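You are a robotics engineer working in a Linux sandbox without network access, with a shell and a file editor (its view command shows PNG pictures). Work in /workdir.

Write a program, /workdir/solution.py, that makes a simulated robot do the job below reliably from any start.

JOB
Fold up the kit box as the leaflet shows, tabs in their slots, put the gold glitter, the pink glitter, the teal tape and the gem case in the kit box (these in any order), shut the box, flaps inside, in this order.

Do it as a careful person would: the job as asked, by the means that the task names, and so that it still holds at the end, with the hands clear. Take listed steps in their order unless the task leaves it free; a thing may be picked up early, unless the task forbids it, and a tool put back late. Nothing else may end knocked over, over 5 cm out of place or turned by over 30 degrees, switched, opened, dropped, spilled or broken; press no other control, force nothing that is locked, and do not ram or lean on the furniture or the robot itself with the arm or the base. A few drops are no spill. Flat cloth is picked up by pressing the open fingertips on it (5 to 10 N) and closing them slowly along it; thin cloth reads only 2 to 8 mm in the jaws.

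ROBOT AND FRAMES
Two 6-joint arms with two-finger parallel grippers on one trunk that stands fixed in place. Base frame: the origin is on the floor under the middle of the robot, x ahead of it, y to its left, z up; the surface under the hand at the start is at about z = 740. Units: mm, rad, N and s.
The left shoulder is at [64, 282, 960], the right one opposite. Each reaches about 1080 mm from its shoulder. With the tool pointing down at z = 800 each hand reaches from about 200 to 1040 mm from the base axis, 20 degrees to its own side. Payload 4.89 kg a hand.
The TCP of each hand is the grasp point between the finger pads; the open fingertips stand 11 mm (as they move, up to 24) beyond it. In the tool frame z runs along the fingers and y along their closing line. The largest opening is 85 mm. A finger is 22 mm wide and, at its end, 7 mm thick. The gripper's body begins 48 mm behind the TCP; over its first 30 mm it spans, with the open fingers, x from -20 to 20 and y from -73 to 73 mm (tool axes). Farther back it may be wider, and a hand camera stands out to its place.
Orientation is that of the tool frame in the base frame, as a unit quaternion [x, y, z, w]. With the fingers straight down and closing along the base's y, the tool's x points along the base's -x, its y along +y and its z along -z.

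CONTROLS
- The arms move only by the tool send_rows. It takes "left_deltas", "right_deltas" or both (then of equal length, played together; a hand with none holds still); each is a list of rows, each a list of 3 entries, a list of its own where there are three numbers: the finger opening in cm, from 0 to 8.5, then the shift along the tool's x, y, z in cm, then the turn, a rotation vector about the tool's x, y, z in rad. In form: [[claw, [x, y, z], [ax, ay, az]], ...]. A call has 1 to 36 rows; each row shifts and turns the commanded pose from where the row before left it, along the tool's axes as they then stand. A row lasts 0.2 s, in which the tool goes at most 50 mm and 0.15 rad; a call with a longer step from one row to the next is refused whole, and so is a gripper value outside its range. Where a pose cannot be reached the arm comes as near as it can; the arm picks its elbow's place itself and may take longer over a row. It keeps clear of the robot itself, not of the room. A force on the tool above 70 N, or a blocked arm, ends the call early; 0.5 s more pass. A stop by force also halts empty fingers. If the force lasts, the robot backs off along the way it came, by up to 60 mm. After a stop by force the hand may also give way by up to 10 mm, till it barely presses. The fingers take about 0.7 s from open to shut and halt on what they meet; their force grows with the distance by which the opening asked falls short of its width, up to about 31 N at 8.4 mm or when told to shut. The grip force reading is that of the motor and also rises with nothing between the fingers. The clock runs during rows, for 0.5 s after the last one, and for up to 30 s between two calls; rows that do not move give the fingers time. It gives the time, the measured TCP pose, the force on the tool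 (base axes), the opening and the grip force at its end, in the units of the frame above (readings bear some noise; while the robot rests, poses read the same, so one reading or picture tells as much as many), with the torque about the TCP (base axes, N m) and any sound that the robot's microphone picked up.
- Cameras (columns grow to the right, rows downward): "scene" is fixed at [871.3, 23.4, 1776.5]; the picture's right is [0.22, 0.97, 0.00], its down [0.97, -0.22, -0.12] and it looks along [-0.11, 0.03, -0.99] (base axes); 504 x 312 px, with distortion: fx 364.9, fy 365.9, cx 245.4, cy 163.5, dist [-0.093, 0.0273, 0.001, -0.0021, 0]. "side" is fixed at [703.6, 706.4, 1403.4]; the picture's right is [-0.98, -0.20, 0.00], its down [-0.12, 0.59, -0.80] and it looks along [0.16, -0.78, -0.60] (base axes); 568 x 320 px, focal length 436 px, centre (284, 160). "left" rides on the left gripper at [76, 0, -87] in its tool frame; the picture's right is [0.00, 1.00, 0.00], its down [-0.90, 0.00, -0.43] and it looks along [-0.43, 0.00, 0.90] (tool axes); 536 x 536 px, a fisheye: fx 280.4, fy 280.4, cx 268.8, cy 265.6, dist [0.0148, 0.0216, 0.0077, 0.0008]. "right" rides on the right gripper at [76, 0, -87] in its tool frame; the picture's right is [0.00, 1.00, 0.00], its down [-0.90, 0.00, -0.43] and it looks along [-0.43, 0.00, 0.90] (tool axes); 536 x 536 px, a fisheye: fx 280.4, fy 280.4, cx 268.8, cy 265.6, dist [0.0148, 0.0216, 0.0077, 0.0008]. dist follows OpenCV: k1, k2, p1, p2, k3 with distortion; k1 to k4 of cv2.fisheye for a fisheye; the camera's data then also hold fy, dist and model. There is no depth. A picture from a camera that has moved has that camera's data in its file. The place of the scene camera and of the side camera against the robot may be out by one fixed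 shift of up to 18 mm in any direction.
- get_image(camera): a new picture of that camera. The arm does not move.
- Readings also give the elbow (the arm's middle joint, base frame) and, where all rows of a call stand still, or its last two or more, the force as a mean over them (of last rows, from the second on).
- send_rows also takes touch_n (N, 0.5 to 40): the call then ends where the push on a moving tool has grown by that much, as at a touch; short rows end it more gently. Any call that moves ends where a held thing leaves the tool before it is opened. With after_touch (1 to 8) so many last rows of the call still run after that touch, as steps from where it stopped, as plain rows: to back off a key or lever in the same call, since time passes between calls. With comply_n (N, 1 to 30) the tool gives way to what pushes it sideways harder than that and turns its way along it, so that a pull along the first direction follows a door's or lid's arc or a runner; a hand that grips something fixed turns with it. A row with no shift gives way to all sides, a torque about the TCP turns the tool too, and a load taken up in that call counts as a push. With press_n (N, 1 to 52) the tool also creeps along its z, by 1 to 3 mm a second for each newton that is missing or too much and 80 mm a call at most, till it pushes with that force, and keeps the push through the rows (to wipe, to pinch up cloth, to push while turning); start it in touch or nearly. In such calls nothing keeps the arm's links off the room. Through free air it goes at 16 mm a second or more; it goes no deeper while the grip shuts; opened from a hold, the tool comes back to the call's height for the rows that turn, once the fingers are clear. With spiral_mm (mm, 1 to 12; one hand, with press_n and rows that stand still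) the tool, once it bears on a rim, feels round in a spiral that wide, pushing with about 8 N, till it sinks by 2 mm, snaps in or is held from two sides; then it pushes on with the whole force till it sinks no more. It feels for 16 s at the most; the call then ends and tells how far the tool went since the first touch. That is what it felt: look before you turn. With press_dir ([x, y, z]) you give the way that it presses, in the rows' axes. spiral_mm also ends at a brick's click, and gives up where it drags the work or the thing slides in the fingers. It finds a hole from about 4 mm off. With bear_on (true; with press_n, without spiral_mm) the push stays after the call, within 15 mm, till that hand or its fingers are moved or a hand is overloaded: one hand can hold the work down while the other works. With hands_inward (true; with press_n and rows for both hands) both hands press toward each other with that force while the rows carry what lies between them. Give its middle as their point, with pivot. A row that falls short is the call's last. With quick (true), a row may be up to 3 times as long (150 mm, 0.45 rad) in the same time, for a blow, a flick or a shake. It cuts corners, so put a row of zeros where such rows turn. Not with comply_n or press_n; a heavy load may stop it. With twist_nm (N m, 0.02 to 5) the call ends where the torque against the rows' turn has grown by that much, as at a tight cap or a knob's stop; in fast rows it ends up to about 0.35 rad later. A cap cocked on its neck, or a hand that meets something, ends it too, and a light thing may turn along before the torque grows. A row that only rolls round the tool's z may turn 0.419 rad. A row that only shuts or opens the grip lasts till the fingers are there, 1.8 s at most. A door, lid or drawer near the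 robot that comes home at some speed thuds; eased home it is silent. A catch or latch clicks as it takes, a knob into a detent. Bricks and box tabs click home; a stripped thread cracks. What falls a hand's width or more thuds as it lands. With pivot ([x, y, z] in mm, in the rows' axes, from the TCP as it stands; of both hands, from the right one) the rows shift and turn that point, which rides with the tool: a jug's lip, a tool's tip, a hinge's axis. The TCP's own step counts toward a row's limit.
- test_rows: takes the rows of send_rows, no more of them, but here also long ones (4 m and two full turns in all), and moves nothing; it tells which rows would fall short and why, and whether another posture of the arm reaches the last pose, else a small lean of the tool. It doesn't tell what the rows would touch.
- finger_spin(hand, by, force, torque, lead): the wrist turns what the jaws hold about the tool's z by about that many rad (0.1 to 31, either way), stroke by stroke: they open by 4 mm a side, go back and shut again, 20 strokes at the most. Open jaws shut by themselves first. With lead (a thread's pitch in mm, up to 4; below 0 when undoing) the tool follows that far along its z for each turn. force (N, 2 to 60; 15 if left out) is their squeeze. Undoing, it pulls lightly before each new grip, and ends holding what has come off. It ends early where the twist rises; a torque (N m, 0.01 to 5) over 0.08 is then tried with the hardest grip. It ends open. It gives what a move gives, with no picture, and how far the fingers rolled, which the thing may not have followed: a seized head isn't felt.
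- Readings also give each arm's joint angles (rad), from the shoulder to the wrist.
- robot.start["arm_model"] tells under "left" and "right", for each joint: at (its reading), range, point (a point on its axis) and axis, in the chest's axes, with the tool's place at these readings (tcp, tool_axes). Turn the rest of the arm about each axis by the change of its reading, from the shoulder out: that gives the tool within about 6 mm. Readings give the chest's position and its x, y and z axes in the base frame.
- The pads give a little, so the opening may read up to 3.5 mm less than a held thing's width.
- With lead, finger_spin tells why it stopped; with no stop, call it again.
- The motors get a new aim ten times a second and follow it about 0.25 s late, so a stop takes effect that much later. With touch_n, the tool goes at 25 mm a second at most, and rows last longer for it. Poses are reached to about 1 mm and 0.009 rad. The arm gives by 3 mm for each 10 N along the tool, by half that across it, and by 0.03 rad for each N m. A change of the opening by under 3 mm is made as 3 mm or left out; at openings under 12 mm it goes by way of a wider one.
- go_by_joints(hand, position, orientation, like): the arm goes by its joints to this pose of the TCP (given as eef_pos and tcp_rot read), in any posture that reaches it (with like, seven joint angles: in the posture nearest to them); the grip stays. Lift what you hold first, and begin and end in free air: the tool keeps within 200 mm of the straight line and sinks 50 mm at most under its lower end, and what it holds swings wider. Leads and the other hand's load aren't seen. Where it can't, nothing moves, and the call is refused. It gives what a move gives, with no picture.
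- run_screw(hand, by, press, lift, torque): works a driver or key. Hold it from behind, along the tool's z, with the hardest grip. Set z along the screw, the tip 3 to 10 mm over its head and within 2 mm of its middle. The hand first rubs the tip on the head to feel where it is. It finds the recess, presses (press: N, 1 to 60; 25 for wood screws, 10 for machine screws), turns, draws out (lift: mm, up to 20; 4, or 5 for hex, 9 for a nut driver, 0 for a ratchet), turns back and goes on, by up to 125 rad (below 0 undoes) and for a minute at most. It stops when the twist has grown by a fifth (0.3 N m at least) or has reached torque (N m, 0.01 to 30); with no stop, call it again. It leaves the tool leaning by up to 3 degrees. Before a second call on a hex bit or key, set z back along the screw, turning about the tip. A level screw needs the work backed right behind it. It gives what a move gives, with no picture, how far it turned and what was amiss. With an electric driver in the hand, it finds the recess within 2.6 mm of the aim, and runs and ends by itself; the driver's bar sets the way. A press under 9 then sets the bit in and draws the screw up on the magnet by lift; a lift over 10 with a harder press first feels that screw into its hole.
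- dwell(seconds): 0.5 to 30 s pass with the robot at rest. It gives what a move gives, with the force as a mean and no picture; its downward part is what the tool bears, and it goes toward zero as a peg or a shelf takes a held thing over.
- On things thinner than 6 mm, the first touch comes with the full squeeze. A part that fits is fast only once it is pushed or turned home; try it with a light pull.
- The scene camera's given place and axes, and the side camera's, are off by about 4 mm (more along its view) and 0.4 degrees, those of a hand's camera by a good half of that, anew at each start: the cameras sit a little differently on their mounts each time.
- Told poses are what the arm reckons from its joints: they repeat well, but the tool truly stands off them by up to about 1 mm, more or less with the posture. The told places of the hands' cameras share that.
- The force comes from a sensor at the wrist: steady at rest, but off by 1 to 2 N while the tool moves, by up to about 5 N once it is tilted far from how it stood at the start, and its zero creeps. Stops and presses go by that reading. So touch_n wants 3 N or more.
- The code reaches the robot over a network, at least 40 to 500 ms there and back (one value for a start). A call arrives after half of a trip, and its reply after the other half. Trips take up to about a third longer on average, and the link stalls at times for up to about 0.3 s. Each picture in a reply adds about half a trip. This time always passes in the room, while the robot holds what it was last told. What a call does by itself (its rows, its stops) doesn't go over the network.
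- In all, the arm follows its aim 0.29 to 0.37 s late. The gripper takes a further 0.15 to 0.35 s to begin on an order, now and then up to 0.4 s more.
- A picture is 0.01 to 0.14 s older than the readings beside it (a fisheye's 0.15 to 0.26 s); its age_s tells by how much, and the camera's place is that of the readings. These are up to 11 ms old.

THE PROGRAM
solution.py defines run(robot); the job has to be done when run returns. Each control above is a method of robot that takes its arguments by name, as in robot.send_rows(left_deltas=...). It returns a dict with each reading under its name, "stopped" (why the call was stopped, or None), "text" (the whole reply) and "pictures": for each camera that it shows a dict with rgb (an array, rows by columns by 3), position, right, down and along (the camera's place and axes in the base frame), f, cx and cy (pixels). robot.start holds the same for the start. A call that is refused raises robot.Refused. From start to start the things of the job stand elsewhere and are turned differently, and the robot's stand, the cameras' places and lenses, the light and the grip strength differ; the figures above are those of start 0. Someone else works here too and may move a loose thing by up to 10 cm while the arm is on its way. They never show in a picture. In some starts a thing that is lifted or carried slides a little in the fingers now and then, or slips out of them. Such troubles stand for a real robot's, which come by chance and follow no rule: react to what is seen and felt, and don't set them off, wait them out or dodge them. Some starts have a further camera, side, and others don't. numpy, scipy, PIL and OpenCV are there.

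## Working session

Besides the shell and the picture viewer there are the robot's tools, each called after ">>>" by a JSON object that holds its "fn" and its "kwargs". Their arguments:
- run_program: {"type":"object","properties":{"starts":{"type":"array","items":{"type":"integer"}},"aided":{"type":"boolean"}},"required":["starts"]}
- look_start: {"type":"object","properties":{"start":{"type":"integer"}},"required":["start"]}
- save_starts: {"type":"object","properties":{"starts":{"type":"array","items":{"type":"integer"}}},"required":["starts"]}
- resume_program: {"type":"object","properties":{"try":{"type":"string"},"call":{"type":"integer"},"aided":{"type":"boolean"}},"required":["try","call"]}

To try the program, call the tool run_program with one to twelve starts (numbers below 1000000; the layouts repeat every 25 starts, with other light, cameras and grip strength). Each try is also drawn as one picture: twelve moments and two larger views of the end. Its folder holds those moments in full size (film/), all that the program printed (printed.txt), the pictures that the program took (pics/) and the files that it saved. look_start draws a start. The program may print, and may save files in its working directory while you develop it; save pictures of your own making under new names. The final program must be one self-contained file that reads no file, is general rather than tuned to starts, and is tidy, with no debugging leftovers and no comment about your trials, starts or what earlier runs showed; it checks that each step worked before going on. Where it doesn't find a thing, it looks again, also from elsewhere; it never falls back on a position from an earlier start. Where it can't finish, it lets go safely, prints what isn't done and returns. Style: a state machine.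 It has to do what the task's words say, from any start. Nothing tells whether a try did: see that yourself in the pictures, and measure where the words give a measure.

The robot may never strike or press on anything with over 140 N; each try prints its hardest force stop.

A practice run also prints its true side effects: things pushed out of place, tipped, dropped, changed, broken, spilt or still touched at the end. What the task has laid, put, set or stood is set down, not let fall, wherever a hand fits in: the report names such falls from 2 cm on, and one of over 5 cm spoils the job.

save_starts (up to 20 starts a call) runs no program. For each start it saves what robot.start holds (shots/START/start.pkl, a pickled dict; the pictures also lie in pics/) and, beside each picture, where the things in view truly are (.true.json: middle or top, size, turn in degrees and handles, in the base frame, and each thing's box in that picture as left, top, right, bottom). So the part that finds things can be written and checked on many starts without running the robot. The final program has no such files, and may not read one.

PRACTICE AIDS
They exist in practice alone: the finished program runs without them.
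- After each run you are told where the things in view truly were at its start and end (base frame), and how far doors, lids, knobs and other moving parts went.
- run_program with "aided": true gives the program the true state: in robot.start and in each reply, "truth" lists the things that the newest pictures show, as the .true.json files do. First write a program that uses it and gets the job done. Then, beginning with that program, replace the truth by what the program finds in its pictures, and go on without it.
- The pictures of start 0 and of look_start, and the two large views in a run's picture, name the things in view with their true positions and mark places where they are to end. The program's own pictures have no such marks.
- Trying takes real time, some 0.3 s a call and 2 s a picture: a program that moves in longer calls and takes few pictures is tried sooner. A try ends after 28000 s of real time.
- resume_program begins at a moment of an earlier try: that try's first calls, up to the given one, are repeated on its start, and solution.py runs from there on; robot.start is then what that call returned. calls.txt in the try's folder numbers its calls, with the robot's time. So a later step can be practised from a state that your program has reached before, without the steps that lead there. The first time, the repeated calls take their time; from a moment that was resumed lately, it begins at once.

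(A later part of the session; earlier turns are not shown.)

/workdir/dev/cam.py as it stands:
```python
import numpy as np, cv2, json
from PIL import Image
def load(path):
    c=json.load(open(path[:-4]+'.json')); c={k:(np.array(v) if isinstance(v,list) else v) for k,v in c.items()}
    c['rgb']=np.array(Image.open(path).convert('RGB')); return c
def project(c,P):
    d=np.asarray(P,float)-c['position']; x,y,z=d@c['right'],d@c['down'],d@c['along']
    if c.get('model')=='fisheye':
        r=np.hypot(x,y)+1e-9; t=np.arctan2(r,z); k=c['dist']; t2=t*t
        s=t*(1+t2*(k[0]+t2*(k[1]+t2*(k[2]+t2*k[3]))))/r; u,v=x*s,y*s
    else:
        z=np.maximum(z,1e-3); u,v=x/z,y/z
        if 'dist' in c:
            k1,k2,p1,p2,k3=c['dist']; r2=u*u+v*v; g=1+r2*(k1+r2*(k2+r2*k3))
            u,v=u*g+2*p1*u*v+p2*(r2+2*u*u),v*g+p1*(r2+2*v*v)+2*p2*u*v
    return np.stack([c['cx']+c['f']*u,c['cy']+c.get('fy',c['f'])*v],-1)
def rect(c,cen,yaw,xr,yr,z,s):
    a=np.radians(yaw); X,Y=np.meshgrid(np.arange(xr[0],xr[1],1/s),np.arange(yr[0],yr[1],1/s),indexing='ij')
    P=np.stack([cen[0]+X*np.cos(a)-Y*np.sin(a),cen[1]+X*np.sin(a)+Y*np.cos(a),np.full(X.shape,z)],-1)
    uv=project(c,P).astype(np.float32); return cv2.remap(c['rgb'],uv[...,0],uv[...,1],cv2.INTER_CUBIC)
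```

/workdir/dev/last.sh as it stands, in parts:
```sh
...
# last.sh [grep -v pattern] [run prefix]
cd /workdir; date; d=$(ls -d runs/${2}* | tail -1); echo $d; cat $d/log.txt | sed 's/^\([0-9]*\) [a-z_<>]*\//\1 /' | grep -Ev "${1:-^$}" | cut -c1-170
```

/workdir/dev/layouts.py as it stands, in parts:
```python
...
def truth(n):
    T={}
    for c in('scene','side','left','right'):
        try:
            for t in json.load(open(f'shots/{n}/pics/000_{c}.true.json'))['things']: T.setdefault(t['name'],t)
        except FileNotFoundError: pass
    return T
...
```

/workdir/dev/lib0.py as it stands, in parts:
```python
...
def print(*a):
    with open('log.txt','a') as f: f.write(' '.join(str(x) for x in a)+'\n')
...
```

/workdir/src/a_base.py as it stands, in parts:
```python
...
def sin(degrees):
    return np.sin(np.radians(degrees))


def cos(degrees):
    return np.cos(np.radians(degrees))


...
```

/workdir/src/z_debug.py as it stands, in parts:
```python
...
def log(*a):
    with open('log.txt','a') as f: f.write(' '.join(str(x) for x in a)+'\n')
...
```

>>> {"fn": "run_program", "kwargs": {"starts": [7,4,15,24,8,13], "aided": true}}

```text
start 7: the program ran to its end; ended at 777 s after 338 calls; force stops 0; side effects: none; picture: runs/037_start7/film.png
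truly, at the start (base frame, mm): kit box middle [809.0, -320.0, 741.0], turned 71.0 degrees; gold glitter middle [797.0, -8.0, 758.0], turned -40.0 degrees; kit box inside top [807.0, -319.0, 743.0], turned 71.0 degrees; pink glitter middle [912.0, -105.0, 758.0], turned -40.0 degrees; teal tape middle [855.0, -56.0, 757.0], turned -40.0 degrees; gem case middle [973.0, -156.0, 757.0], turned -40.0 degrees; kit box left back ear middle [686.0, -396.0, 741.0], turned to 0.0 degrees (shut 90.0, open 0.0); kit box left lid wing middle [605.0, -356.0, 741.0], turned to 0.0 degrees (shut 90.0, open 0.0); kit box left side middle [772.0, -425.0, 741.0], turned to 0.0 degrees (shut 90.0, open 0.0); kit box back wall middle [722.0, -290.0, 741.0], turned to -0.0 degrees (shut 90.0, open 0.0); kit box lid middle [640.0, -262.0, 741.0], turned to -0.0 degrees (shut 90.0, open 0.0); kit box lid flap middle [563.0, -235.0, 741.0], turned to 0.0 degrees (shut 90.0, open 0.0); kit box left front ear middle [860.0, -455.0, 741.0], turned to -0.0 degrees (shut 90.0, open 0.0); kit box right lid wing middle [670.0, -166.0, 741.0], turned to 0.0 degrees (shut 90.0, open 0.0); kit box right back ear middle [759.0, -185.0, 741.0], turned to 0.0 degrees (shut 90.0, open 0.0); kit box front wall middle [896.0, -350.0, 741.0], turned to -0.0 degrees (shut 90.0, open 0.0)
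truly, at the end (base frame, mm): kit box middle [594.0, -108.0, 741.0], turned 0.0 degrees; gold glitter middle [594.0, -134.0, 753.0], turned 178.0 degrees; kit box inside top [594.0, -106.0, 743.0], turned 0.0 degrees; pink glitter middle [596.0, -82.0, 753.0], turned 178.0 degrees; teal tape middle [644.0, -106.0, 752.0], turned -92.0 degrees; gem case middle [544.0, -107.0, 752.0], turned -90.0 degrees; kit box wall top middle [594.0, -171.0, 791.0], turned to 92.4 degrees (shut 90.0, open 0.0); kit box lid middle [594.0, -101.0, 791.0], turned to 92.7 degrees (shut 90.0, open 0.0); kit box lid flap middle [594.0, -163.0, 770.0], turned to 86.9 degrees (shut 90.0, open 0.0); kit box front wall middle [594.0, -175.0, 767.0], turned to 89.4 degrees (shut 90.0, open 0.0); kit box inner wall middle [594.0, -168.0, 767.0], turned to 86.7 degrees (shut 90.0, open 0.0); kit box left front ear middle [537.0, -171.0, 767.0], turned to 89.6 degrees (shut 90.0, open 0.0); kit box back wall middle [594.0, -40.0, 767.0], turned to 87.5 degrees (shut 90.0, open 0.0); kit box right front ear middle [651.0, -171.0, 767.0], turned to 89.6 degrees (shut 90.0, open 0.0); kit box left back ear middle [535.0, -45.0, 767.0], turned to 89.7 degrees (shut 90.0, open 0.0); kit box right back ear middle [652.0, -44.0, 767.0], turned to 89.4 degrees (shut 90.0, open 0.0)
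truly, parts that move: kit box left back ear turns from 90 (shut) to 0 (open) degrees: 0 at the start, -27.9 to 153.1 on the way, 89.7 at the end; kit box left lid wing turns from 90 (shut) to 0 (open) degrees: 0 at the start, 0 to 157.3 on the way, 89.9 at the end; kit box left side turns from 90 (shut) to 0 (open) degrees: 0 at the start, 0 to 146.3 on the way, 89.8 at the end; kit box back wall turns from 90 (shut) to 0 (open) degrees: -0 at the start, -1.4 to 90.5 on the way, 87.5 at the end; kit box lid turns from 90 (shut) to 0 (open) degrees: -0 at the start, -0.9 to 92.7 on the way, 92.7 at the end; kit box lid flap turns from 90 (shut) to 0 (open) degrees: 0 at the start, 0 to 114 on the way, 86.9 at the end; kit box left front ear turns from 90 (shut) to 0 (open) degrees: -0 at the start, -27.9 to 146 on the way, 89.6 at the end; kit box right lid wing turns from 90 (shut) to 0 (open) degrees: 0 at the start, 0 to 159.4 on the way, 95 at the end

start 4: the program ran to its end; ended at 748 s after 335 calls; force stops 0; side effects: none; picture: runs/037_start4/film.png
truly, at the start (base frame, mm): kit box middle [799.0, -6.0, 741.0], turned 9.0 degrees; gold glitter middle [1020.0, 170.0, 758.0], turned -90.0 degrees; kit box inside top [799.0, -4.0, 743.0], turned 9.0 degrees; pink glitter middle [1020.0, 20.0, 758.0], turned -90.0 degrees; teal tape middle [1020.0, 95.0, 757.0], turned -90.0 degrees; gem case middle [1020.0, -60.0, 757.0], turned -90.0 degrees; kit box left front ear middle [703.0, -114.0, 741.0], turned to -0.0 degrees (shut 90.0, open 0.0); kit box left lid wing middle [672.0, 158.0, 741.0], turned to 0.0 degrees (shut 90.0, open 0.0); kit box inner wall middle [821.0, -152.0, 741.0], turned to -0.0 degrees (shut 90.0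, open 0.0); kit box left side middle [689.0, -22.0, 741.0], turned to -0.0 degrees (shut 90.0, open 0.0); kit box wall top middle [817.0, -124.0, 741.0], turned to -0.0 degrees (shut 90.0, open 0.0); kit box left back ear middle [675.0, 68.0, 741.0], turned to 0.0 degrees (shut 90.0, open 0.0); kit box lid flap middle [760.0, 252.0, 741.0], turned to 0.0 degrees (shut 90.0, open 0.0); kit box front wall middle [813.0, -96.0, 741.0], turned to -0.0 degrees (shut 90.0, open 0.0); kit box lid middle [772.0, 171.0, 741.0], turned to -0.0 degrees (shut 90.0, open 0.0)
truly, at the end (base frame, mm): kit box middle [744.0, -108.0, 741.0], turned 0.0 degrees; gold glitter middle [744.0, -134.0, 753.0], turned 180.0 degrees; kit box inside top [744.0, -106.0, 743.0], turned 0.0 degrees; pink glitter middle [743.0, -82.0, 753.0], turned 180.0 degrees; teal tape middle [792.0, -106.0, 752.0], turned 90.0 degrees; gem case middle [697.0, -107.0, 752.0], turned -89.0 degrees; kit box wall top middle [744.0, -171.0, 791.0], turned to 92.6 degrees (shut 90.0, open 0.0); kit box lid flap middle [744.0, -163.0, 772.0], turned to 87.5 degrees (shut 90.0, open 0.0); kit box lid middle [744.0, -101.0, 792.0], turned to 92.1 degrees (shut 90.0, open 0.0); kit box front wall middle [744.0, -175.0, 767.0], turned to 89.4 degrees (shut 90.0, open 0.0); kit box inner wall middle [744.0, -167.0, 767.0], turned to 86.6 degrees (shut 90.0, open 0.0); kit box left front ear middle [687.0, -171.0, 767.0], turned to 89.6 degrees (shut 90.0, open 0.0); kit box right front ear middle [801.0, -171.0, 767.0], turned to 89.6 degrees (shut 90.0, open 0.0); kit box back wall middle [744.0, -40.0, 767.0], turned to 87.4 degrees (shut 90.0, open 0.0); kit box left back ear middle [686.0, -44.0, 767.0], turned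 to 89.4 degrees (shut 90.0, open 0.0); kit box right back ear middle [803.0, -44.0, 767.0], turned to 89.4 degrees (shut 90.0, open 0.0)
truly, parts that move: kit box left front ear turns from 90 (shut) to 0 (open) degrees: -0 at the start, -27.9 to 148.4 on the way, 89.6 at the end; kit box left lid wing turns from 90 (shut) to 0 (open) degrees: 0 at the start, 0 to 157.7 on the way, 90.2 at the end; kit box inner wall turns from 90 (shut) to 0 (open) degrees: -0 at the start, -0 to 126.2 on the way, 86.6 at the end; kit box left side turns from 90 (shut) to 0 (open) degrees: -0 at the start, -0 to 146.6 on the way, 89.8 at the end; kit box wall top turns from 90 (shut) to 0 (open) degrees: -0 at the start, -0 to 95.2 on the way, 92.6 at the end; kit box left back ear turns from 90 (shut) to 0 (open) degrees: 0 at the start, -27.9 to 152.7 on the way, 89.4 at the end; kit box lid flap turns from 90 (shut) to 0 (open) degrees: 0 at the start, 0 to 112.4 on the way, 87.5 at the end; kit box front wall turns from 90 (shut) to 0 (open) degrees: -0 at the start, -0.2 to 90.5 on the way, 89.4 at the end

start 15: the program ran to its end; ended at 864 s after 335 calls; force stops 0; side effects: none; picture: runs/037_start15/film.png
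truly, at the start (base frame, mm): kit box middle [759.0, -45.0, 741.0], turned -147.0 degrees; gold glitter middle [991.0, 196.0, 758.0], turned -88.0 degrees; kit box inside top [760.0, -46.0, 743.0], turned -147.0 degrees; pink glitter middle [995.0, 47.0, 758.0], turned -88.0 degrees; teal tape middle [993.0, 121.0, 757.0], turned -88.0 degrees; gem case middle [997.0, -33.0, 757.0], turned -88.0 degrees; kit box right side middle [665.0, -106.0, 741.0], turned to -0.0 degrees (shut 90.0, open 0.0); kit box right front ear middle [615.0, -29.0, 741.0], turned to -0.0 degrees (shut 90.0, open 0.0); kit box right back ear middle [716.0, -182.0, 741.0], turned to 0.0 degrees (shut 90.0, open 0.0); kit box right lid wing middle [774.0, -251.0, 741.0], turned to 0.0 degrees (shut 90.0, open 0.0); kit box front wall middle [708.0, 32.0, 741.0], turned to -0.0 degrees (shut 90.0, open 0.0); kit box wall top middle [692.0, 56.0, 741.0], turned to -0.0 degrees (shut 90.0, open 0.0); kit box back wall middle [809.0, -121.0, 741.0], turned to -0.0 degrees (shut 90.0, open 0.0); kit box inner wall middle [677.0, 79.0, 741.0], turned to -0.0 degrees (shut 90.0, open 0.0); kit box lid middle [857.0, -193.0, 741.0], turned to -0.0 degrees (shut 90.0, open 0.0); kit box left front ear middle [801.0, 94.0, 741.0], turned to -0.0 degrees (shut 90.0, open 0.0)
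truly, at the end (base frame, mm): kit box middle [749.0, 109.0, 741.0], turned -180.0 degrees; gold glitter middle [749.0, 135.0, 753.0], turned 0.0 degrees; kit box inside top [749.0, 107.0, 743.0], turned -180.0 degrees; pink glitter middle [749.0, 82.0, 753.0], turned 0.0 degrees; teal tape middle [801.0, 107.0, 752.0], turned -89.0 degrees; gem case middle [696.0, 106.0, 752.0], turned 90.0 degrees; kit box wall top middle [749.0, 172.0, 791.0], turned to 92.4 degrees (shut 90.0, open 0.0); kit box lid middle [749.0, 102.0, 791.0], turned to 92.6 degrees (shut 90.0, open 0.0); kit box lid flap middle [749.0, 164.0, 771.0], turned to 87.0 degrees (shut 90.0, open 0.0); kit box front wall middle [749.0, 175.0, 767.0], turned to 89.4 degrees (shut 90.0, open 0.0); kit box inner wall middle [749.0, 168.0, 767.0], turned to 86.8 degrees (shut 90.0, open 0.0); kit box right front ear middle [692.0, 172.0, 767.0], turned to 89.6 degrees (shut 90.0, open 0.0); kit box back wall middle [750.0, 41.0, 767.0], turned to 87.5 degrees (shut 90.0, open 0.0); kit box left front ear middle [807.0, 172.0, 767.0], turned to 89.6 degrees (shut 90.0, open 0.0); kit box right back ear middle [691.0, 45.0, 767.0], turned to 89.4 degrees (shut 90.0, open 0.0); kit box left back ear middle [808.0, 45.0, 767.0], turned to 89.4 degrees (shut 90.0, open 0.0)
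truly, parts that move: kit box right side turns from 90 (shut) to 0 (open) degrees: -0 at the start, -0 to 144.9 on the way, 89.8 at the end; kit box right front ear turns from 90 (shut) to 0 (open) degrees: -0 at the start, -24.5 to 148.6 on the way, 89.6 at the end; kit box right back ear turns from 90 (shut) to 0 (open) degrees: 0 at the start, -24.4 to 153.6 on the way, 89.4 at the end; kit box right lid wing turns from 90 (shut) to 0 (open) degrees: 0 at the start, 0 to 157.7 on the way, 90 at the end; kit box front wall turns from 90 (shut) to 0 (open) degrees: -0 at the start, -0.1 to 90.6 on the way, 89.4 at the end; kit box wall top turns from 90 (shut) to 0 (open) degrees: -0 at the start, -0 to 95.1 on the way, 92.4 at the end; kit box back wall turns from 90 (shut) to 0 (open) degrees: -0 at the start, -1.3 to 90.5 on the way, 87.5 at the end; kit box inner wall turns from 90 (shut) to 0 (open) degrees: -0 at the start, -0 to 123.1 on the way, 86.8 at the end

start 24: the program ran to its end; ended at 812 s after 337 calls; force stops 0; side effects: none; picture: runs/037_start24/film.png
truly, at the start (base frame, mm): kit box middle [736.0, 21.0, 741.0], turned -19.0 degrees; gold glitter middle [962.0, 129.0, 758.0], turned 82.0 degrees; kit box inside top [737.0, 22.0, 743.0], turned -19.0 degrees; pink glitter middle [982.0, 278.0, 758.0], turned 82.0 degrees; teal tape middle [972.0, 203.0, 757.0], turned 82.0 degrees; gem case middle [992.0, 357.0, 757.0], turned 82.0 degrees; kit box left front ear middle [601.0, -30.0, 741.0], turned to -0.0 degrees (shut 90.0, open 0.0); kit box inner wall middle [688.0, -119.0, 741.0], turned to -0.0 degrees (shut 90.0, open 0.0); kit box wall top middle [697.0, -93.0, 741.0], turned to -0.0 degrees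 (shut 90.0, open 0.0); kit box front wall middle [706.0, -66.0, 741.0], turned to -0.0 degrees (shut 90.0, open 0.0); kit box left lid wing middle [700.0, 225.0, 741.0], turned to 0.0 degrees (shut 90.0, open 0.0); kit box left side middle [631.0, 57.0, 741.0], turned to -0.0 degrees (shut 90.0, open 0.0); kit box lid flap middle [821.0, 267.0, 741.0], turned to 0.0 degrees (shut 90.0, open 0.0); kit box right front ear middle [811.0, -103.0, 741.0], turned to -0.0 degrees (shut 90.0, open 0.0); kit box lid middle [794.0, 189.0, 741.0], turned to -0.0 degrees (shut 90.0, open 0.0); kit box left back ear middle [660.0, 143.0, 741.0], turned to 0.0 degrees (shut 90.0, open 0.0)
truly, at the end (base frame, mm): kit box middle [748.0, -108.0, 741.0], turned 0.0 degrees; gold glitter middle [749.0, -134.0, 753.0], turned 0.0 degrees; kit box inside top [748.0, -107.0, 743.0], turned 0.0 degrees; pink glitter middle [748.0, -82.0, 753.0], turned 0.0 degrees; teal tape middle [798.0, -106.0, 752.0], turned -90.0 degrees; gem case middle [695.0, -106.0, 752.0], turned -90.0 degrees; kit box wall top middle [748.0, -172.0, 791.0], turned to 92.5 degrees (shut 90.0, open 0.0); kit box lid middle [748.0, -101.0, 791.0], turned to 92.6 degrees (shut 90.0, open 0.0); kit box lid flap middle [748.0, -164.0, 771.0], turned to 87.0 degrees (shut 90.0, open 0.0); kit box front wall middle [748.0, -175.0, 767.0], turned to 89.4 degrees (shut 90.0, open 0.0); kit box inner wall middle [748.0, -168.0, 767.0], turned to 86.7 degrees (shut 90.0, open 0.0); kit box left front ear middle [691.0, -172.0, 767.0], turned to 89.6 degrees (shut 90.0, open 0.0); kit box back wall middle [748.0, -41.0, 767.0], turned to 87.5 degrees (shut 90.0, open 0.0); kit box right front ear middle [805.0, -172.0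, 767.0], turned to 89.6 degrees (shut 90.0, open 0.0); kit box left back ear middle [689.0, -45.0, 767.0], turned to 89.4 degrees (shut 90.0, open 0.0); kit box right back ear middle [806.0, -45.0, 767.0], turned to 89.4 degrees (shut 90.0, open 0.0)
truly, parts that move: kit box left front ear turns from 90 (shut) to 0 (open) degrees: -0 at the start, -25.3 to 145.8 on the way, 89.6 at the end; kit box inner wall turns from 90 (shut) to 0 (open) degrees: -0 at the start, -0 to 123.3 on the way, 86.7 at the end; kit box wall top turns from 90 (shut) to 0 (open) degrees: -0 at the start, -0 to 95.1 on the way, 92.5 at the end; kit box front wall turns from 90 (shut) to 0 (open) degrees: -0 at the start, -0.2 to 90.6 on the way, 89.4 at the end; kit box left lid wing turns from 90 (shut) to 0 (open) degrees: 0 at the start, 0 to 157.1 on the way, 89.9 at the end; kit box left side turns from 90 (shut) to 0 (open) degrees: -0 at the start, -0 to 145.2 on the way, 89.8 at the end; kit box lid flap turns from 90 (shut) to 0 (open) degrees: 0 at the start, 0 to 113.5 on the way, 87 at the end; kit box right front ear turns from 90 (shut) to 0 (open) degrees: -0 at the start, -23.6 to 146.5 on the way, 89.6 at the end

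start 8: the program ran to its end; ended at 846 s after 335 calls; force stops 0; side effects: none; picture: runs/037_start8/film.png
truly, at the start (base frame, mm): kit box middle [773.0, -130.0, 741.0], turned 162.0 degrees; gold glitter middle [960.0, 112.0, 758.0], turned -78.0 degrees; kit box inside top [773.0, -131.0, 743.0], turned 162.0 degrees; pink glitter middle [992.0, -34.0, 758.0], turned -78.0 degrees; teal tape middle [976.0, 39.0, 757.0], turned -78.0 degrees; gem case middle [1009.0, -113.0, 757.0], turned -78.0 degrees; kit box lid middle [718.0, -299.0, 741.0], turned to -0.0 degrees (shut 90.0, open 0.0); kit box right lid wing middle [621.0, -270.0, 741.0], turned to 0.0 degrees (shut 90.0, open 0.0); kit box lid flap middle [692.0, -377.0, 741.0], turned to 0.0 degrees (shut 90.0, open 0.0); kit box back wall middle [745.0, -217.0, 741.0], turned to -0.0 degrees (shut 90.0, open 0.0); kit box right back ear middle [639.0, -181.0, 741.0], turned to 0.0 degrees (shut 90.0, open 0.0); kit box left lid wing middle [812.0, -333.0, 741.0], turned to 0.0 degrees (shut 90.0, open 0.0); kit box left back ear middle [851.0, -251.0, 741.0], turned to 0.0 degrees (shut 90.0, open 0.0); kit box right side middle [667.0, -95.0, 741.0], turned to -0.0 degrees (shut 90.0, open 0.0); kit box left side middle [879.0, -165.0, 741.0], turned to -0.0 degrees (shut 90.0, open 0.0); kit box right front ear middle [696.0, -7.0, 741.0], turned to -0.0 degrees (shut 90.0, open 0.0)
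truly, at the end (base frame, mm): kit box middle [746.0, 109.0, 741.0], turned -180.0 degrees; gold glitter middle [747.0, 135.0, 753.0], turned -1.0 degrees; kit box inside top [746.0, 107.0, 743.0], turned -180.0 degrees; pink glitter middle [744.0, 82.0, 753.0], turned 0.0 degrees; teal tape middle [797.0, 107.0, 752.0], turned -90.0 degrees; gem case middle [694.0, 105.0, 752.0], turned 91.0 degrees; kit box wall top middle [746.0, 172.0, 791.0], turned to 92.4 degrees (shut 90.0, open 0.0); kit box lid middle [746.0, 101.0, 792.0], turned to 91.7 degrees (shut 90.0, open 0.0); kit box lid flap middle [746.0, 164.0, 773.0], turned to 87.8 degrees (shut 90.0, open 0.0); kit box front wall middle [746.0, 175.0, 767.0], turned to 89.4 degrees (shut 90.0, open 0.0); kit box inner wall middle [746.0, 168.0, 767.0], turned to 86.8 degrees (shut 90.0, open 0.0); kit box right front ear middle [689.0, 172.0, 767.0], turned to 89.6 degrees (shut 90.0, open 0.0); kit box back wall middle [747.0, 41.0, 767.0], turned to 87.4 degrees (shut 90.0, open 0.0); kit box left front ear middle [804.0, 172.0, 767.0], turned to 89.6 degrees (shut 90.0, open 0.0); kit box right back ear middle [688.0, 45.0, 767.0], turned to 89.7 degrees (shut 90.0, open 0.0); kit box left back ear middle [805.0, 45.0, 767.0], turned to 89.4 degrees (shut 90.0, open 0.0)
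truly, parts that move: kit box lid turns from 90 (shut) to 0 (open) degrees: -0 at the start, -1 to 91.7 on the way, 91.7 at the end; kit box right lid wing turns from 90 (shut) to 0 (open) degrees: 0 at the start, 0 to 159 on the way, 89.7 at the end; kit box lid flap turns from 90 (shut) to 0 (open) degrees: 0 at the start, 0 to 112.1 on the way, 87.8 at the end; kit box back wall turns from 90 (shut) to 0 (open) degrees: -0 at the start, -1.3 to 90.5 on the way, 87.4 at the end; kit box right back ear turns from 90 (shut) to 0 (open) degrees: 0 at the start, -24.2 to 152.9 on the way, 89.7 at the end; kit box left lid wing turns from 90 (shut) to 0 (open) degrees: 0 at the start, 0 to 157.2 on the way, 93.7 at the end; kit box left back ear turns from 90 (shut) to 0 (open) degrees: 0 at the start, -23.9 to 152.7 on the way, 89.4 at the end; kit box right side turns from 90 (shut) to 0 (open) degrees: -0 at the start, -0 to 144.8 on the way, 89.8 at the end

start 13: the program ran to its end; ended at 292 s after 108 calls; force stops 0; side effects: kb box is still touched; kb box front is still touched; kb box inner is still touched; picture: runs/037_start13/film.png
truly, at the start (base frame, mm): kit box middle [729.0, -75.0, 741.0], turned 178.0 degrees; gold glitter middle [954.0, 116.0, 758.0], turned -88.0 degrees; kit box inside top [729.0, -76.0, 743.0], turned 178.0 degrees; pink glitter middle [959.0, -34.0, 758.0], turned -88.0 degrees; teal tape middle [956.0, 41.0, 757.0], turned -88.0 degrees; gem case middle [962.0, -114.0, 757.0], turned -88.0 degrees; kit box inner wall middle [734.0, 73.0, 741.0], turned to -0.0 degrees (shut 90.0, open 0.0); kit box lid flap middle [720.0, -335.0, 741.0], turned to 0.0 degrees (shut 90.0, open 0.0); kit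 box wall top middle [733.0, 45.0, 741.0], turned to -0.0 degrees (shut 90.0, open 0.0); kit box right front ear middle [620.0, 21.0, 741.0], turned to -0.0 degrees (shut 90.0, open 0.0); kit box lid middle [723.0, -253.0, 741.0], turned to -0.0 degrees (shut 90.0, open 0.0); kit box front wall middle [732.0, 17.0, 741.0], turned to -0.0 degrees (shut 90.0, open 0.0); kit box right lid wing middle [622.0, -252.0, 741.0], turned to 0.0 degrees (shut 90.0, open 0.0); kit box left lid wing middle [823.0, -259.0, 741.0], turned to 0.0 degrees (shut 90.0, open 0.0); kit box back wall middle [726.0, -166.0, 741.0], turned to -0.0 degrees (shut 90.0, open 0.0); kit box left front ear middle [843.0, 14.0, 741.0], turned to -0.0 degrees (shut 90.0, open 0.0)
truly, at the end (base frame, mm): kit box middle [749.0, 106.0, 741.0], turned -179.0 degrees; gold glitter middle [954.0, 116.0, 758.0], turned -88.0 degrees; kit box inside top [749.0, 104.0, 743.0], turned -179.0 degrees; pink glitter middle [959.0, -34.0, 758.0], turned -88.0 degrees; teal tape middle [956.0, 41.0, 757.0], turned -88.0 degrees; gem case middle [962.0, -114.0, 757.0], turned -88.0 degrees; kit box left front ear middle [806.0, 170.0, 768.0], turned to 90.0 degrees (shut 90.0, open 0.0); kit box back wall middle [750.0, 14.0, 742.0], turned to 0.4 degrees (shut 90.0, open 0.0); kit box inner wall middle [748.0, 166.0, 770.0], turned to 120.7 degrees (shut 90.0, open 0.0); kit box wall top middle [748.0, 169.0, 793.0], turned to 58.4 degrees (shut 90.0, open 0.0); kit box front wall middle [748.0, 172.0, 767.0], turned to 90.5 degrees (shut 90.0, open 0.0); kit box left side middle [837.0, 107.0, 767.0], turned to 87.7 degrees (shut 90.0, open 0.0); kit box right back ear middle [657.0, 14.0, 766.0], turned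 to -12.1 degrees (shut 90.0, open 0.0); kit box left back ear middle [843.0, 16.0, 766.0], turned to -10.1 degrees (shut 90.0, open 0.0); kit box right side middle [662.0, 104.0, 767.0], turned to 87.7 degrees (shut 90.0, open 0.0); kit box right front ear middle [690.0, 168.0, 768.0], turned to 90.0 degrees (shut 90.0, open 0.0)
truly, parts that move: kit box inner wall turns from 90 (shut) to 0 (open) degrees: -0 at the start, -0 to 125.2 on the way, 120.7 at the end; kit box lid flap turns from 90 (shut) to 0 (open) degrees: 0 at the start, 0 to 0 on the way, -0 at the end; kit box wall top turns from 90 (shut) to 0 (open) degrees: -0 at the start, -0 to 58.4 on the way, 58.4 at the end; kit box right front ear turns from 90 (shut) to 0 (open) degrees: -0 at the start, -26.9 to 147.9 on the way, 90 at the end; kit box lid turns from 90 (shut) to 0 (open) degrees: -0 at the start, -0.4 to -0 on the way, -0.4 at the end; kit box front wall turns from 90 (shut) to 0 (open) degrees: -0 at the start, -0.1 to 90.5 on the way, 90.5 at the end; kit box right lid wing turns from 90 (shut) to 0 (open) degrees: 0 at the start, 0 to 0 on the way, 0 at the end; kit box left lid wing turns from 90 (shut) to 0 (open) degrees: 0 at the start, 0 to 0 on the way, 0 at the end
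```

```bash
cd /workdir; cat runs/037_start13/log.txt | sed 's/^\([0-9]*\) [a-z_<>]*\//\1 /' | grep -A14 -B16 TROUBLE | grep -v '^ ' | cut -c1-170; for s in 7 4 15 24 8; do echo "-- $s"; cat runs/037_start$s/log.txt | sed 's/^\([0-9]*\) [a-z_<>]*\//\1 /' | grep -E 'heard|BW=|TROUBLE' | cut -c1-130; done
```

```text
93 lift_edge:409 F(0,-183,0.2)f(-1,-13,2) L(0,45,7.4)f(-5,2,24) |2,0,0
94 lift_edge:415 F(0,-181,0.3)f(-0,-15,2) L(1,46,7.3)f(-4,4,24) |2,1,0
95 lift_edge:415 F(0,-181,0.2)f(-0,-16,2) L(1,47,7.2)f(-4,5,24) |2,1,0
96 lift_edge:422 F(1,-157,41.2)f(0,-9,8) L(2,49,7.2)f(-3,8,24) |3,3,0 IW=47 WT=12
97 lift_edge:424 F(0,-191,1.6) L(2,48,7.2)f(-3,7,24) |3,3,0 IW=20 WT=0
98 fold_front_wall:561 F(0,-63,73.7)f(-1,-2,3) L(2,47,7.3)f(-2,6,24) |3,1,0 IW=67 WT=13 FW=72
99 fold_front_wall:563 F(0,-155,71.9) L(2,47,7.3)f(-3,6,24) |3,1,0 IW=34 WT=1 FW=33
100 fold_front_wall:569 F(52,-171,71.6)w44.5 L(2,46,7.3)f(-2,4,24) |3,1,0
101 fold_front_wall:570 F(52,-92,75.7)f(1,-2,1)w44.5 L(2,46,7.3)f(-2,4,24) |3,0,0 IW=52 WT=7 FW=75
102 fold_front_wall:571 F(52,-52,57.6)f(-1,-0,5)w47.2 L(2,46,7.3)f(-1,3,24) |3,0,0 IW=67 WT=12 nFE=91 FW=90 fFE=91
103 fold_front_wall:574 F(52,-52,43.7)f(1,0,5)w39.2 L(2,46,7.2)f(-1,3,25) |3,0,0 IW=102
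104 fold_front_wall:574 F(52,-52,38.2)f(-2,-0,17)w37.2 L(2,46,7.2)f(-1,2,25) |3,0,0 IW=118
105 fold_front_wall:574 F(53,-52,33.5)f(-4,6,24)w39.2 L(2,46,7.4)f(0,2,24) |3,0,0 IW=121 WT=15
106 fold_front_wall:574 F(52,-52,24.7)f(0,14,16)w44.0 L(2,45,7.3)f(0,0,24) |3,-1,0 IW=124 WT=20
107 fold_front_wall:574 F(52,-54,22.3)f(-1,18,14)w43.2 L(2,44,7.5)f(2,-3,24) |3,-2,0 WT=26 fS=86
108 grip:202 F(52,-57,19.6)f(-1,10,10)w37.2 L(2,43,7.4)f(2,-5,24) |3,-3,1 IW=121 WT=58 nS=88
!! TROUBLE fold_front_wall the doubled front wall is not between the fingers
Traceback (most recent call last):
<run_path>.Trouble: the doubled front wall is not between the fingers

== end 291.7
-- 7
116 grip:202 L(-54,-60,56.7)f(-6,5,41) F(52,-65,13.4)w13.3 |3,-1,0 t3 fS=90 IW=86 WT=95 heard: click, click
245 raise_back_wall:670 L(-89,445,198.5) |-0,1,0 BW=42
253 rise:220 F(1,-61,57.6) |1,-2,0 BW=39
325 shut_lid:786 L(-2,39,68.5)f(-0,-2,1)w80.9 F(1,-55,59.9)f(-0,-2,11)w40.3 |2,1,0 BW=90 LID=53
330 shut_lid:793 F(-0,-59,77.4)f(1,-4,3)w40.0 |2,0,0 BW=87 LID=65 FL=103
-- 4
114 grip:202 L(-54,-61,58.1)f(-4,3,41) F(53,-66,11.3)w13.3 |3,-1,0 t2 IW=88 WT=93 heard: click, click
242 raise_back_wall:670 L(-89,445,198.7) |-0,1,0 BW=41
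312 grip:202 F(-1,-62,25.3)w34.3 |-1,1,0 WT=92 BW=38
322 shut_lid:786 L(-1,38,68.9)f(-0,-1,3)w81.3 F(0,-56,61.3)f(-2,1,12)w40.5 |-0,1,0 LID=53 BW=90
327 shut_lid:793 F(0,-60,77.5)f(1,-3,1)w40.0 |-1,-0,0 FL=103 LID=64 BW=88
328 shut_lid:795 L(-0,31,58.6)f(0,1,4)w81.3 F(-0,-64,58.6)f(-0,-2,-1)w40.0 |-0,1,0 pink[-1,25,13]t0 teal[48,1,12]t0 LID=73 BW=90
332 shut_lid:800 L(0,38,116.6)w80.4 |-1,-3,0 pink[-1,26,13]t0 BW=87
-- 15
114 grip:202 F(53,-65,12.2)w13.3 L(-53,-61,57.2)f(-2,8,40) |2,-1,0 t4 nS=89 WT=92 IW=88 fS=89 heard: click, click
242 raise_back_wall:670 L(-89,445,200.4) |0,0,0 BW=42
250 rise:220 F(1,-61,54.6) |-1,-2,0 BW=39
322 shut_lid:786 F(0,-55,59.3)f(-1,0,12)w40.3 L(-0,39,68.6)f(-1,2,5)w80.0 |5,-1,0 BW=90 LID=52
327 shut_lid:793 F(1,-59,77.6)f(1,-2,1)w40.0 |5,-2,0 BW=86 LID=66 FL=104
-- 24
115 grip:202 L(-54,-61,56.6)f(-4,1,40) F(52,-67,13.1)w13.3 |4,-2,-1 t2 IW=87 WT=94 heard: click, click
243 raise_back_wall:670 L(-88,445,200.0) |0,0,0 BW=41
251 rise:220 F(1,-61,54.8) |-1,-2,0 BW=38
323 shut_lid:786 L(-1,38,67.8)f(-0,-2,2)w80.6 F(-0,-55,59.6)f(-5,-0,12)w40.3 |2,0,0 LID=53 BW=90
328 shut_lid:793 F(0,-59,77.5)f(-1,-3,1)w40.0 |2,-2,0 FL=103 LID=67 BW=86
-- 8
114 grip:202 F(52,-66,13.4)w13.2 L(-54,-61,56.6)f(-4,3,40) |4,-2,1 t3 WT=94 IW=87 heard: click, click
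242 raise_back_wall:670 L(-90,446,198.9) |1,1,0 BW=40
322 shut_lid:786 F(0,-55,59.2)f(-1,1,12)w40.3 L(-0,38,68.9)w80.4 |1,1,-0 LID=53 BW=90
327 shut_lid:793 F(-1,-58,77.4)f(0,-2,2)w39.9 |1,-1,0 pink[-2,26,13]t0 gem [-52,3,12]t0 LID=65 FL=106 BW=87
```

```bash
cd /workdir; python3 - <<'E'
import glob,numpy as np
from PIL import Image
fs=sorted(glob.glob('runs/037_start15/pics/*_left.png')); print([f.split('/')[-1][:3] for f in fs])
fr=sorted(glob.glob('runs/037_start15/pics/*_right.png')); print([f.split('/')[-1][:3] for f in fr])
sel=[fs[i] for i in (0,1,3,5,6,7,8,10,11,12)]+[fs[-2],fs[-1]]
ims=[np.array(Image.open(f).convert('RGB'))[20:400] for f in sel]
Image.fromarray(np.vstack([np.hstack(ims[i:i+3]) for i in range(0,12,3)])).save('v/a.png')
E
```

```text
['000', '003', '006', '020', '047', '060', '084', '109', '160', '190', '212', '247', '267', '298', '302', '311', '315', '324', '328', '337', '350', '380']
['000', '004', '007', '021', '048', '061', '085', '110', '161', '191', '213', '248', '268', '299', '312', '325', '338', '341', '351', '381']
```

View /workdir/v/a.png

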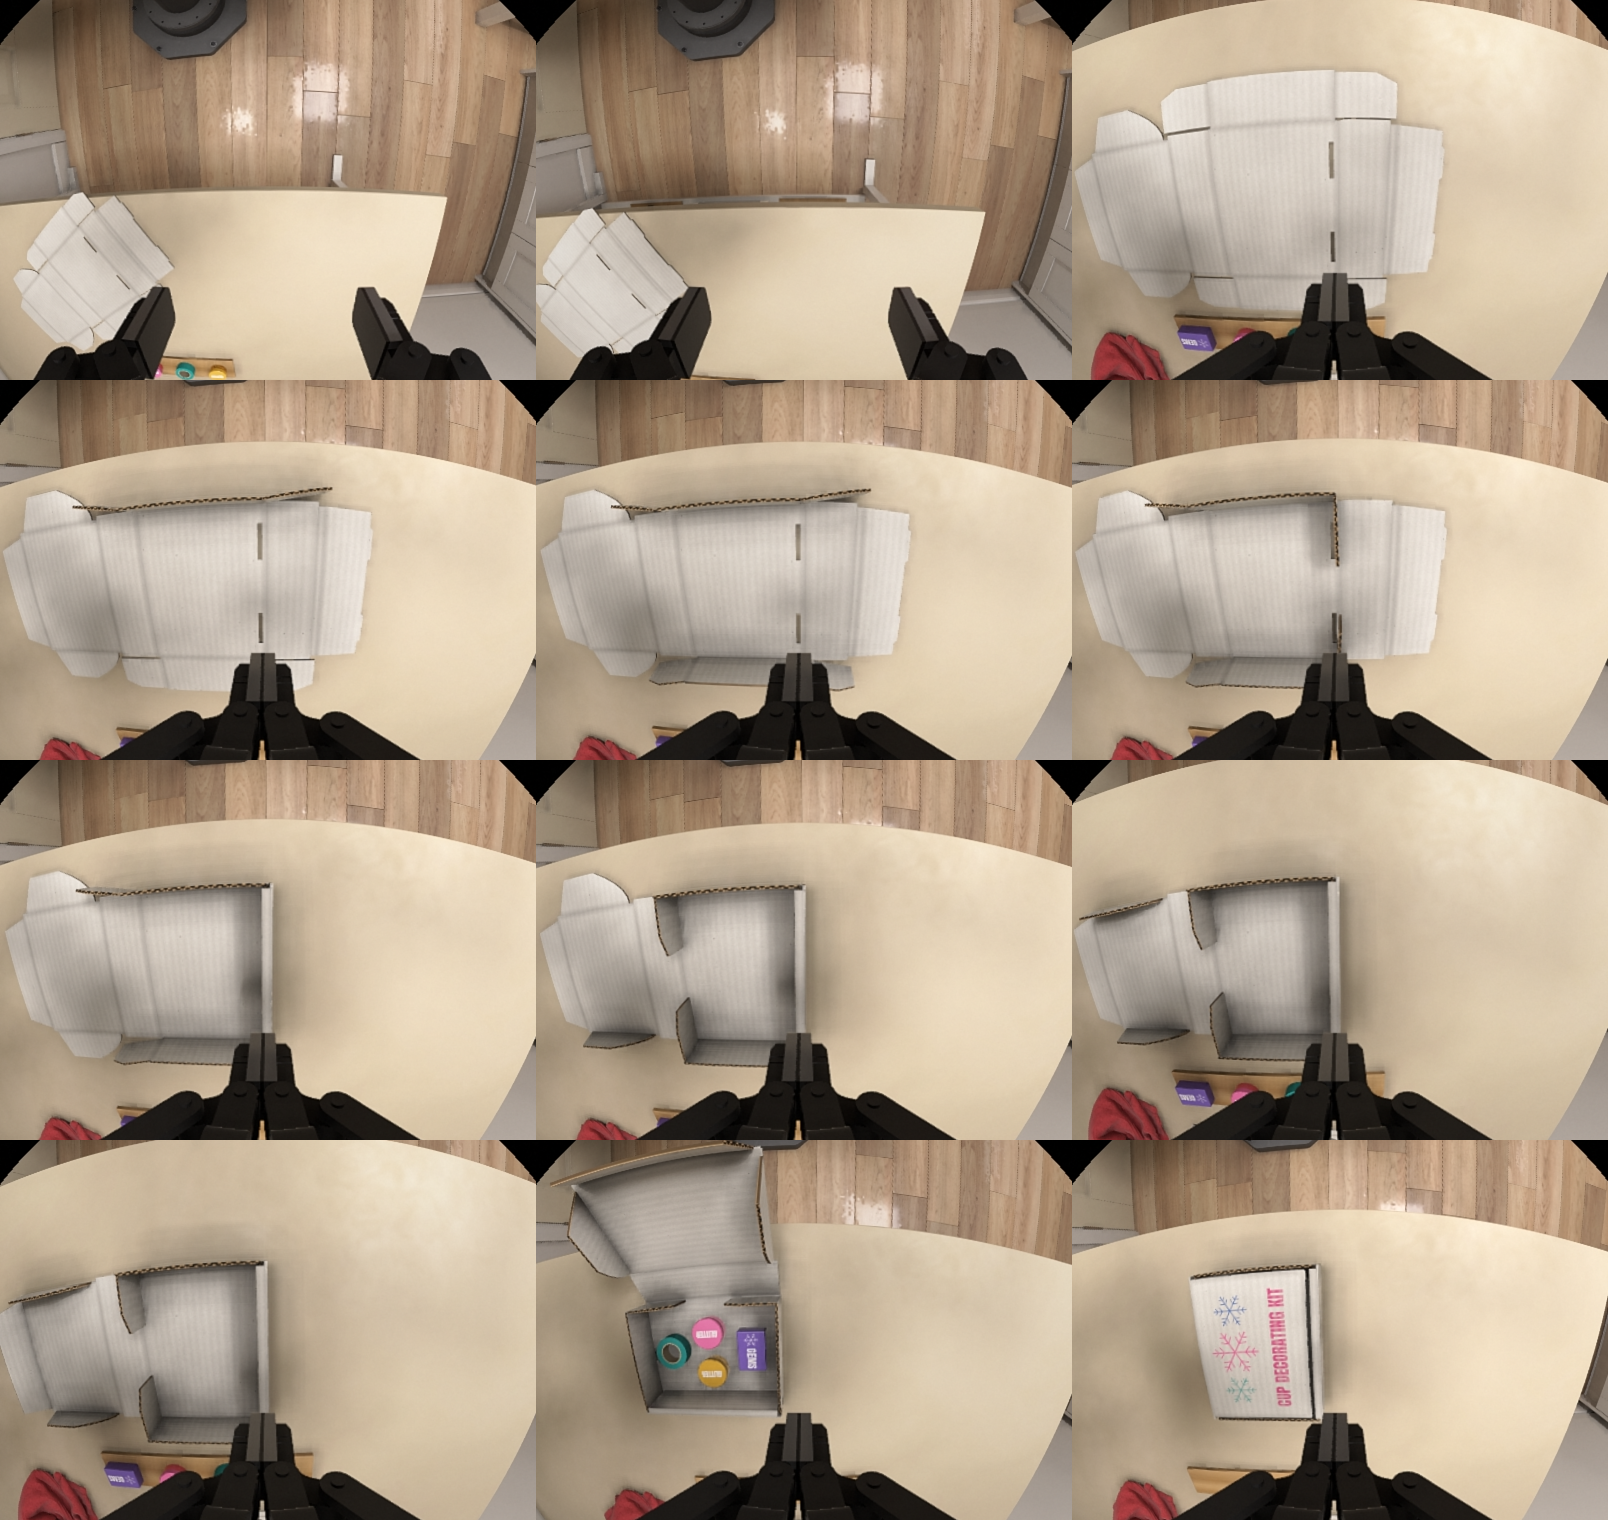

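```bash
cd /workdir; python3 - <<'E'
import sys; sys.path.insert(0,'dev')
from cam import *
import glob
from layouts import truth
rows=[]
for n in range(40):
    b=truth(n)['kit box']; a=np.radians(b['yaw']); R=np.array([[np.cos(a),np.sin(a),0],[-np.sin(a),np.cos(a),0],[0,0,1]]); o=np.array([*b['centre'][:2],740])
    inn=np.array([(x,y,3) for x in range(-70,71,10) for y in range(-150,230,10)])@R+o
    out=np.array([(x,y,0) for x in range(-100,101,10) for y in (-200,-190,300,310)])@R+o
    s=f"{n:2d}"
    for cam in('scene','left','right'):
        c=load(f'shots/{n}/pics/000_{cam}.png'); r=[]
        for P in(inn,out):
            uv=np.round(project(c,P)).astype(int); h,w=c['rgb'].shape[:2]; ok=(uv[:,0]>=0)&(uv[:,0]<w)&(uv[:,1]>=0)&(uv[:,1]<h)
            v=c['rgb'][uv[ok,1],uv[ok,0]].astype(float); v=v[v.max(1)>70] if len(v) else v
            r.append((np.median(v[:,0]),np.median(np.log(v[:,2]/v[:,0])),np.std(np.log(v[:,2]/v[:,0]))) if len(v)>8 else (0,0,0))
        s+=f" | {r[0][0]:3.0f} {r[1][0]:3.0f} d{r[0][1]-r[1][1]:.2f} s{r[0][2]:.2f}"
    rows.append(s)
print('\n'.join(rows))
E
```

```text
 0 | 233 213 d0.17 s0.01 | 247 237 d0.19 s0.02 | 255 254 d0.27 s0.06
 1 | 194 196 d0.16 s0.01 | 238 242 d0.16 s0.01 | 248 229 d0.16 s0.02
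 2 | 223 210 d0.17 s0.01 | 235 225 d0.17 s0.01 | 224 214 d0.17 s0.01
 3 | 226 212 d0.17 s0.01 | 218 211 d0.18 s0.02 | 255 255 d0.19 s0.07
 4 | 194 178 d0.16 s0.01 | 237 226 d0.16 s0.01 | 221 204 d0.16 s0.01
 5 | 209 187 d0.17 s0.01 | 210 184 d0.19 s0.01 | 236 221 d0.18 s0.02
 6 | 148 160 d0.17 s0.01 | 153 168 d0.17 s0.01 | 153 151 d0.16 s0.01
 7 | 212 191 d0.18 s0.01 | 197 168 d0.17 s0.01 | 229 210 d0.18 s0.02
 8 | 229 222 d0.16 s0.01 | 255 253 d0.17 s0.03 | 250 216 d0.18 s0.01
 9 | 172 156 d0.18 s0.01 | 224 203 d0.17 s0.01 | 189 166 d0.17 s0.01
10 | 182 178 d0.16 s0.01 | 252 243 d0.15 s0.04 | 228 232 d0.15 s0.02
11 | 202 184 d0.17 s0.01 | 222 183 d0.17 s0.01 | 247 232 d0.16 s0.01
12 | 221 194 d0.17 s0.01 | 236 213 d0.19 s0.02 | 248 220 d0.18 s0.02
13 | 254 244 d0.17 s0.01 | 254 249 d0.13 s0.01 | 218 208 d0.13 s0.01
14 | 209 198 d0.15 s0.01 | 255 253 d0.21 s0.04 | 253 246 d0.18 s0.04
15 | 176 160 d0.17 s0.01 | 214 192 d0.18 s0.02 | 245 220 d0.17 s0.01
16 | 145 145 d0.17 s0.02 | 197 198 d0.16 s0.02 | 201 199 d0.16 s0.02
17 | 180 172 d0.16 s0.01 | 210 212 d0.17 s0.01 | 202 187 d0.17 s0.01
18 | 192 176 d0.16 s0.01 | 236 212 d0.16 s0.01 | 255 241 d0.12 s0.01
19 | 236 226 d0.16 s0.01 | 255 253 d0.19 s0.03 | 240 229 d0.17 s0.02
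20 | 221 206 d0.16 s0.01 | 251 240 d0.17 s0.02 | 251 239 d0.17 s0.02
21 | 209 182 d0.17 s0.01 | 206 177 d0.21 s0.01 | 233 206 d0.19 s0.01
22 | 184 175 d0.16 s0.01 | 220 210 d0.15 s0.02 | 217 205 d0.16 s0.01
23 | 209 197 d0.15 s0.01 | 246 235 d0.17 s0.01 | 186 174 d0.17 s0.02
24 | 194 177 d0.17 s0.01 | 185 173 d0.17 s0.01 | 212 194 d0.17 s0.01
25 | 164 156 d0.17 s0.01 | 236 236 d0.16 s0.01 | 183 174 d0.17 s0.01
26 | 182 172 d0.16 s0.01 | 212 210 d0.16 s0.01 | 217 191 d0.17 s0.01
27 | 204 188 d0.15 s0.01 | 203 187 d0.17 s0.01 | 208 192 d0.18 s0.01
28 | 193 182 d0.18 s0.01 | 238 226 d0.18 s0.02 | 204 178 d0.17 s0.01
29 | 210 200 d0.16 s0.01 | 255 254 d0.20 s0.09 | 222 213 d0.17 s0.02
30 | 167 179 d0.15 s0.02 | 212 228 d0.15 s0.01 | 218 229 d0.14 s0.02
31 | 212 195 d0.15 s0.01 | 254 245 d0.13 s0.01 | 236 220 d0.15 s0.00
32 | 195 177 d0.17 s0.01 | 192 169 d0.16 s0.01 | 181 162 d0.17 s0.01
33 | 229 205 d0.16 s0.01 | 255 254 d0.08 s0.03 | 236 204 d0.13 s0.02
34 | 217 201 d0.16 s0.01 | 223 211 d0.17 s0.01 | 216 203 d0.18 s0.01
35 | 186 181 d0.16 s0.01 | 221 222 d0.15 s0.01 | 198 202 d0.16 s0.02
36 | 211 198 d0.16 s0.01 | 235 224 d0.17 s0.01 | 253 242 d0.17 s0.02
37 | 175 150 d0.18 s0.01 | 192 151 d0.18 s0.01 | 196 169 d0.18 s0.01
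38 | 192 184 d0.17 s0.01 | 219 213 d0.16 s0.01 | 216 210 d0.16 s0.01
39 | 218 202 d0.16 s0.01 | 255 225 d0.25 s0.05 | 255 242 d0.25 s0.05
```

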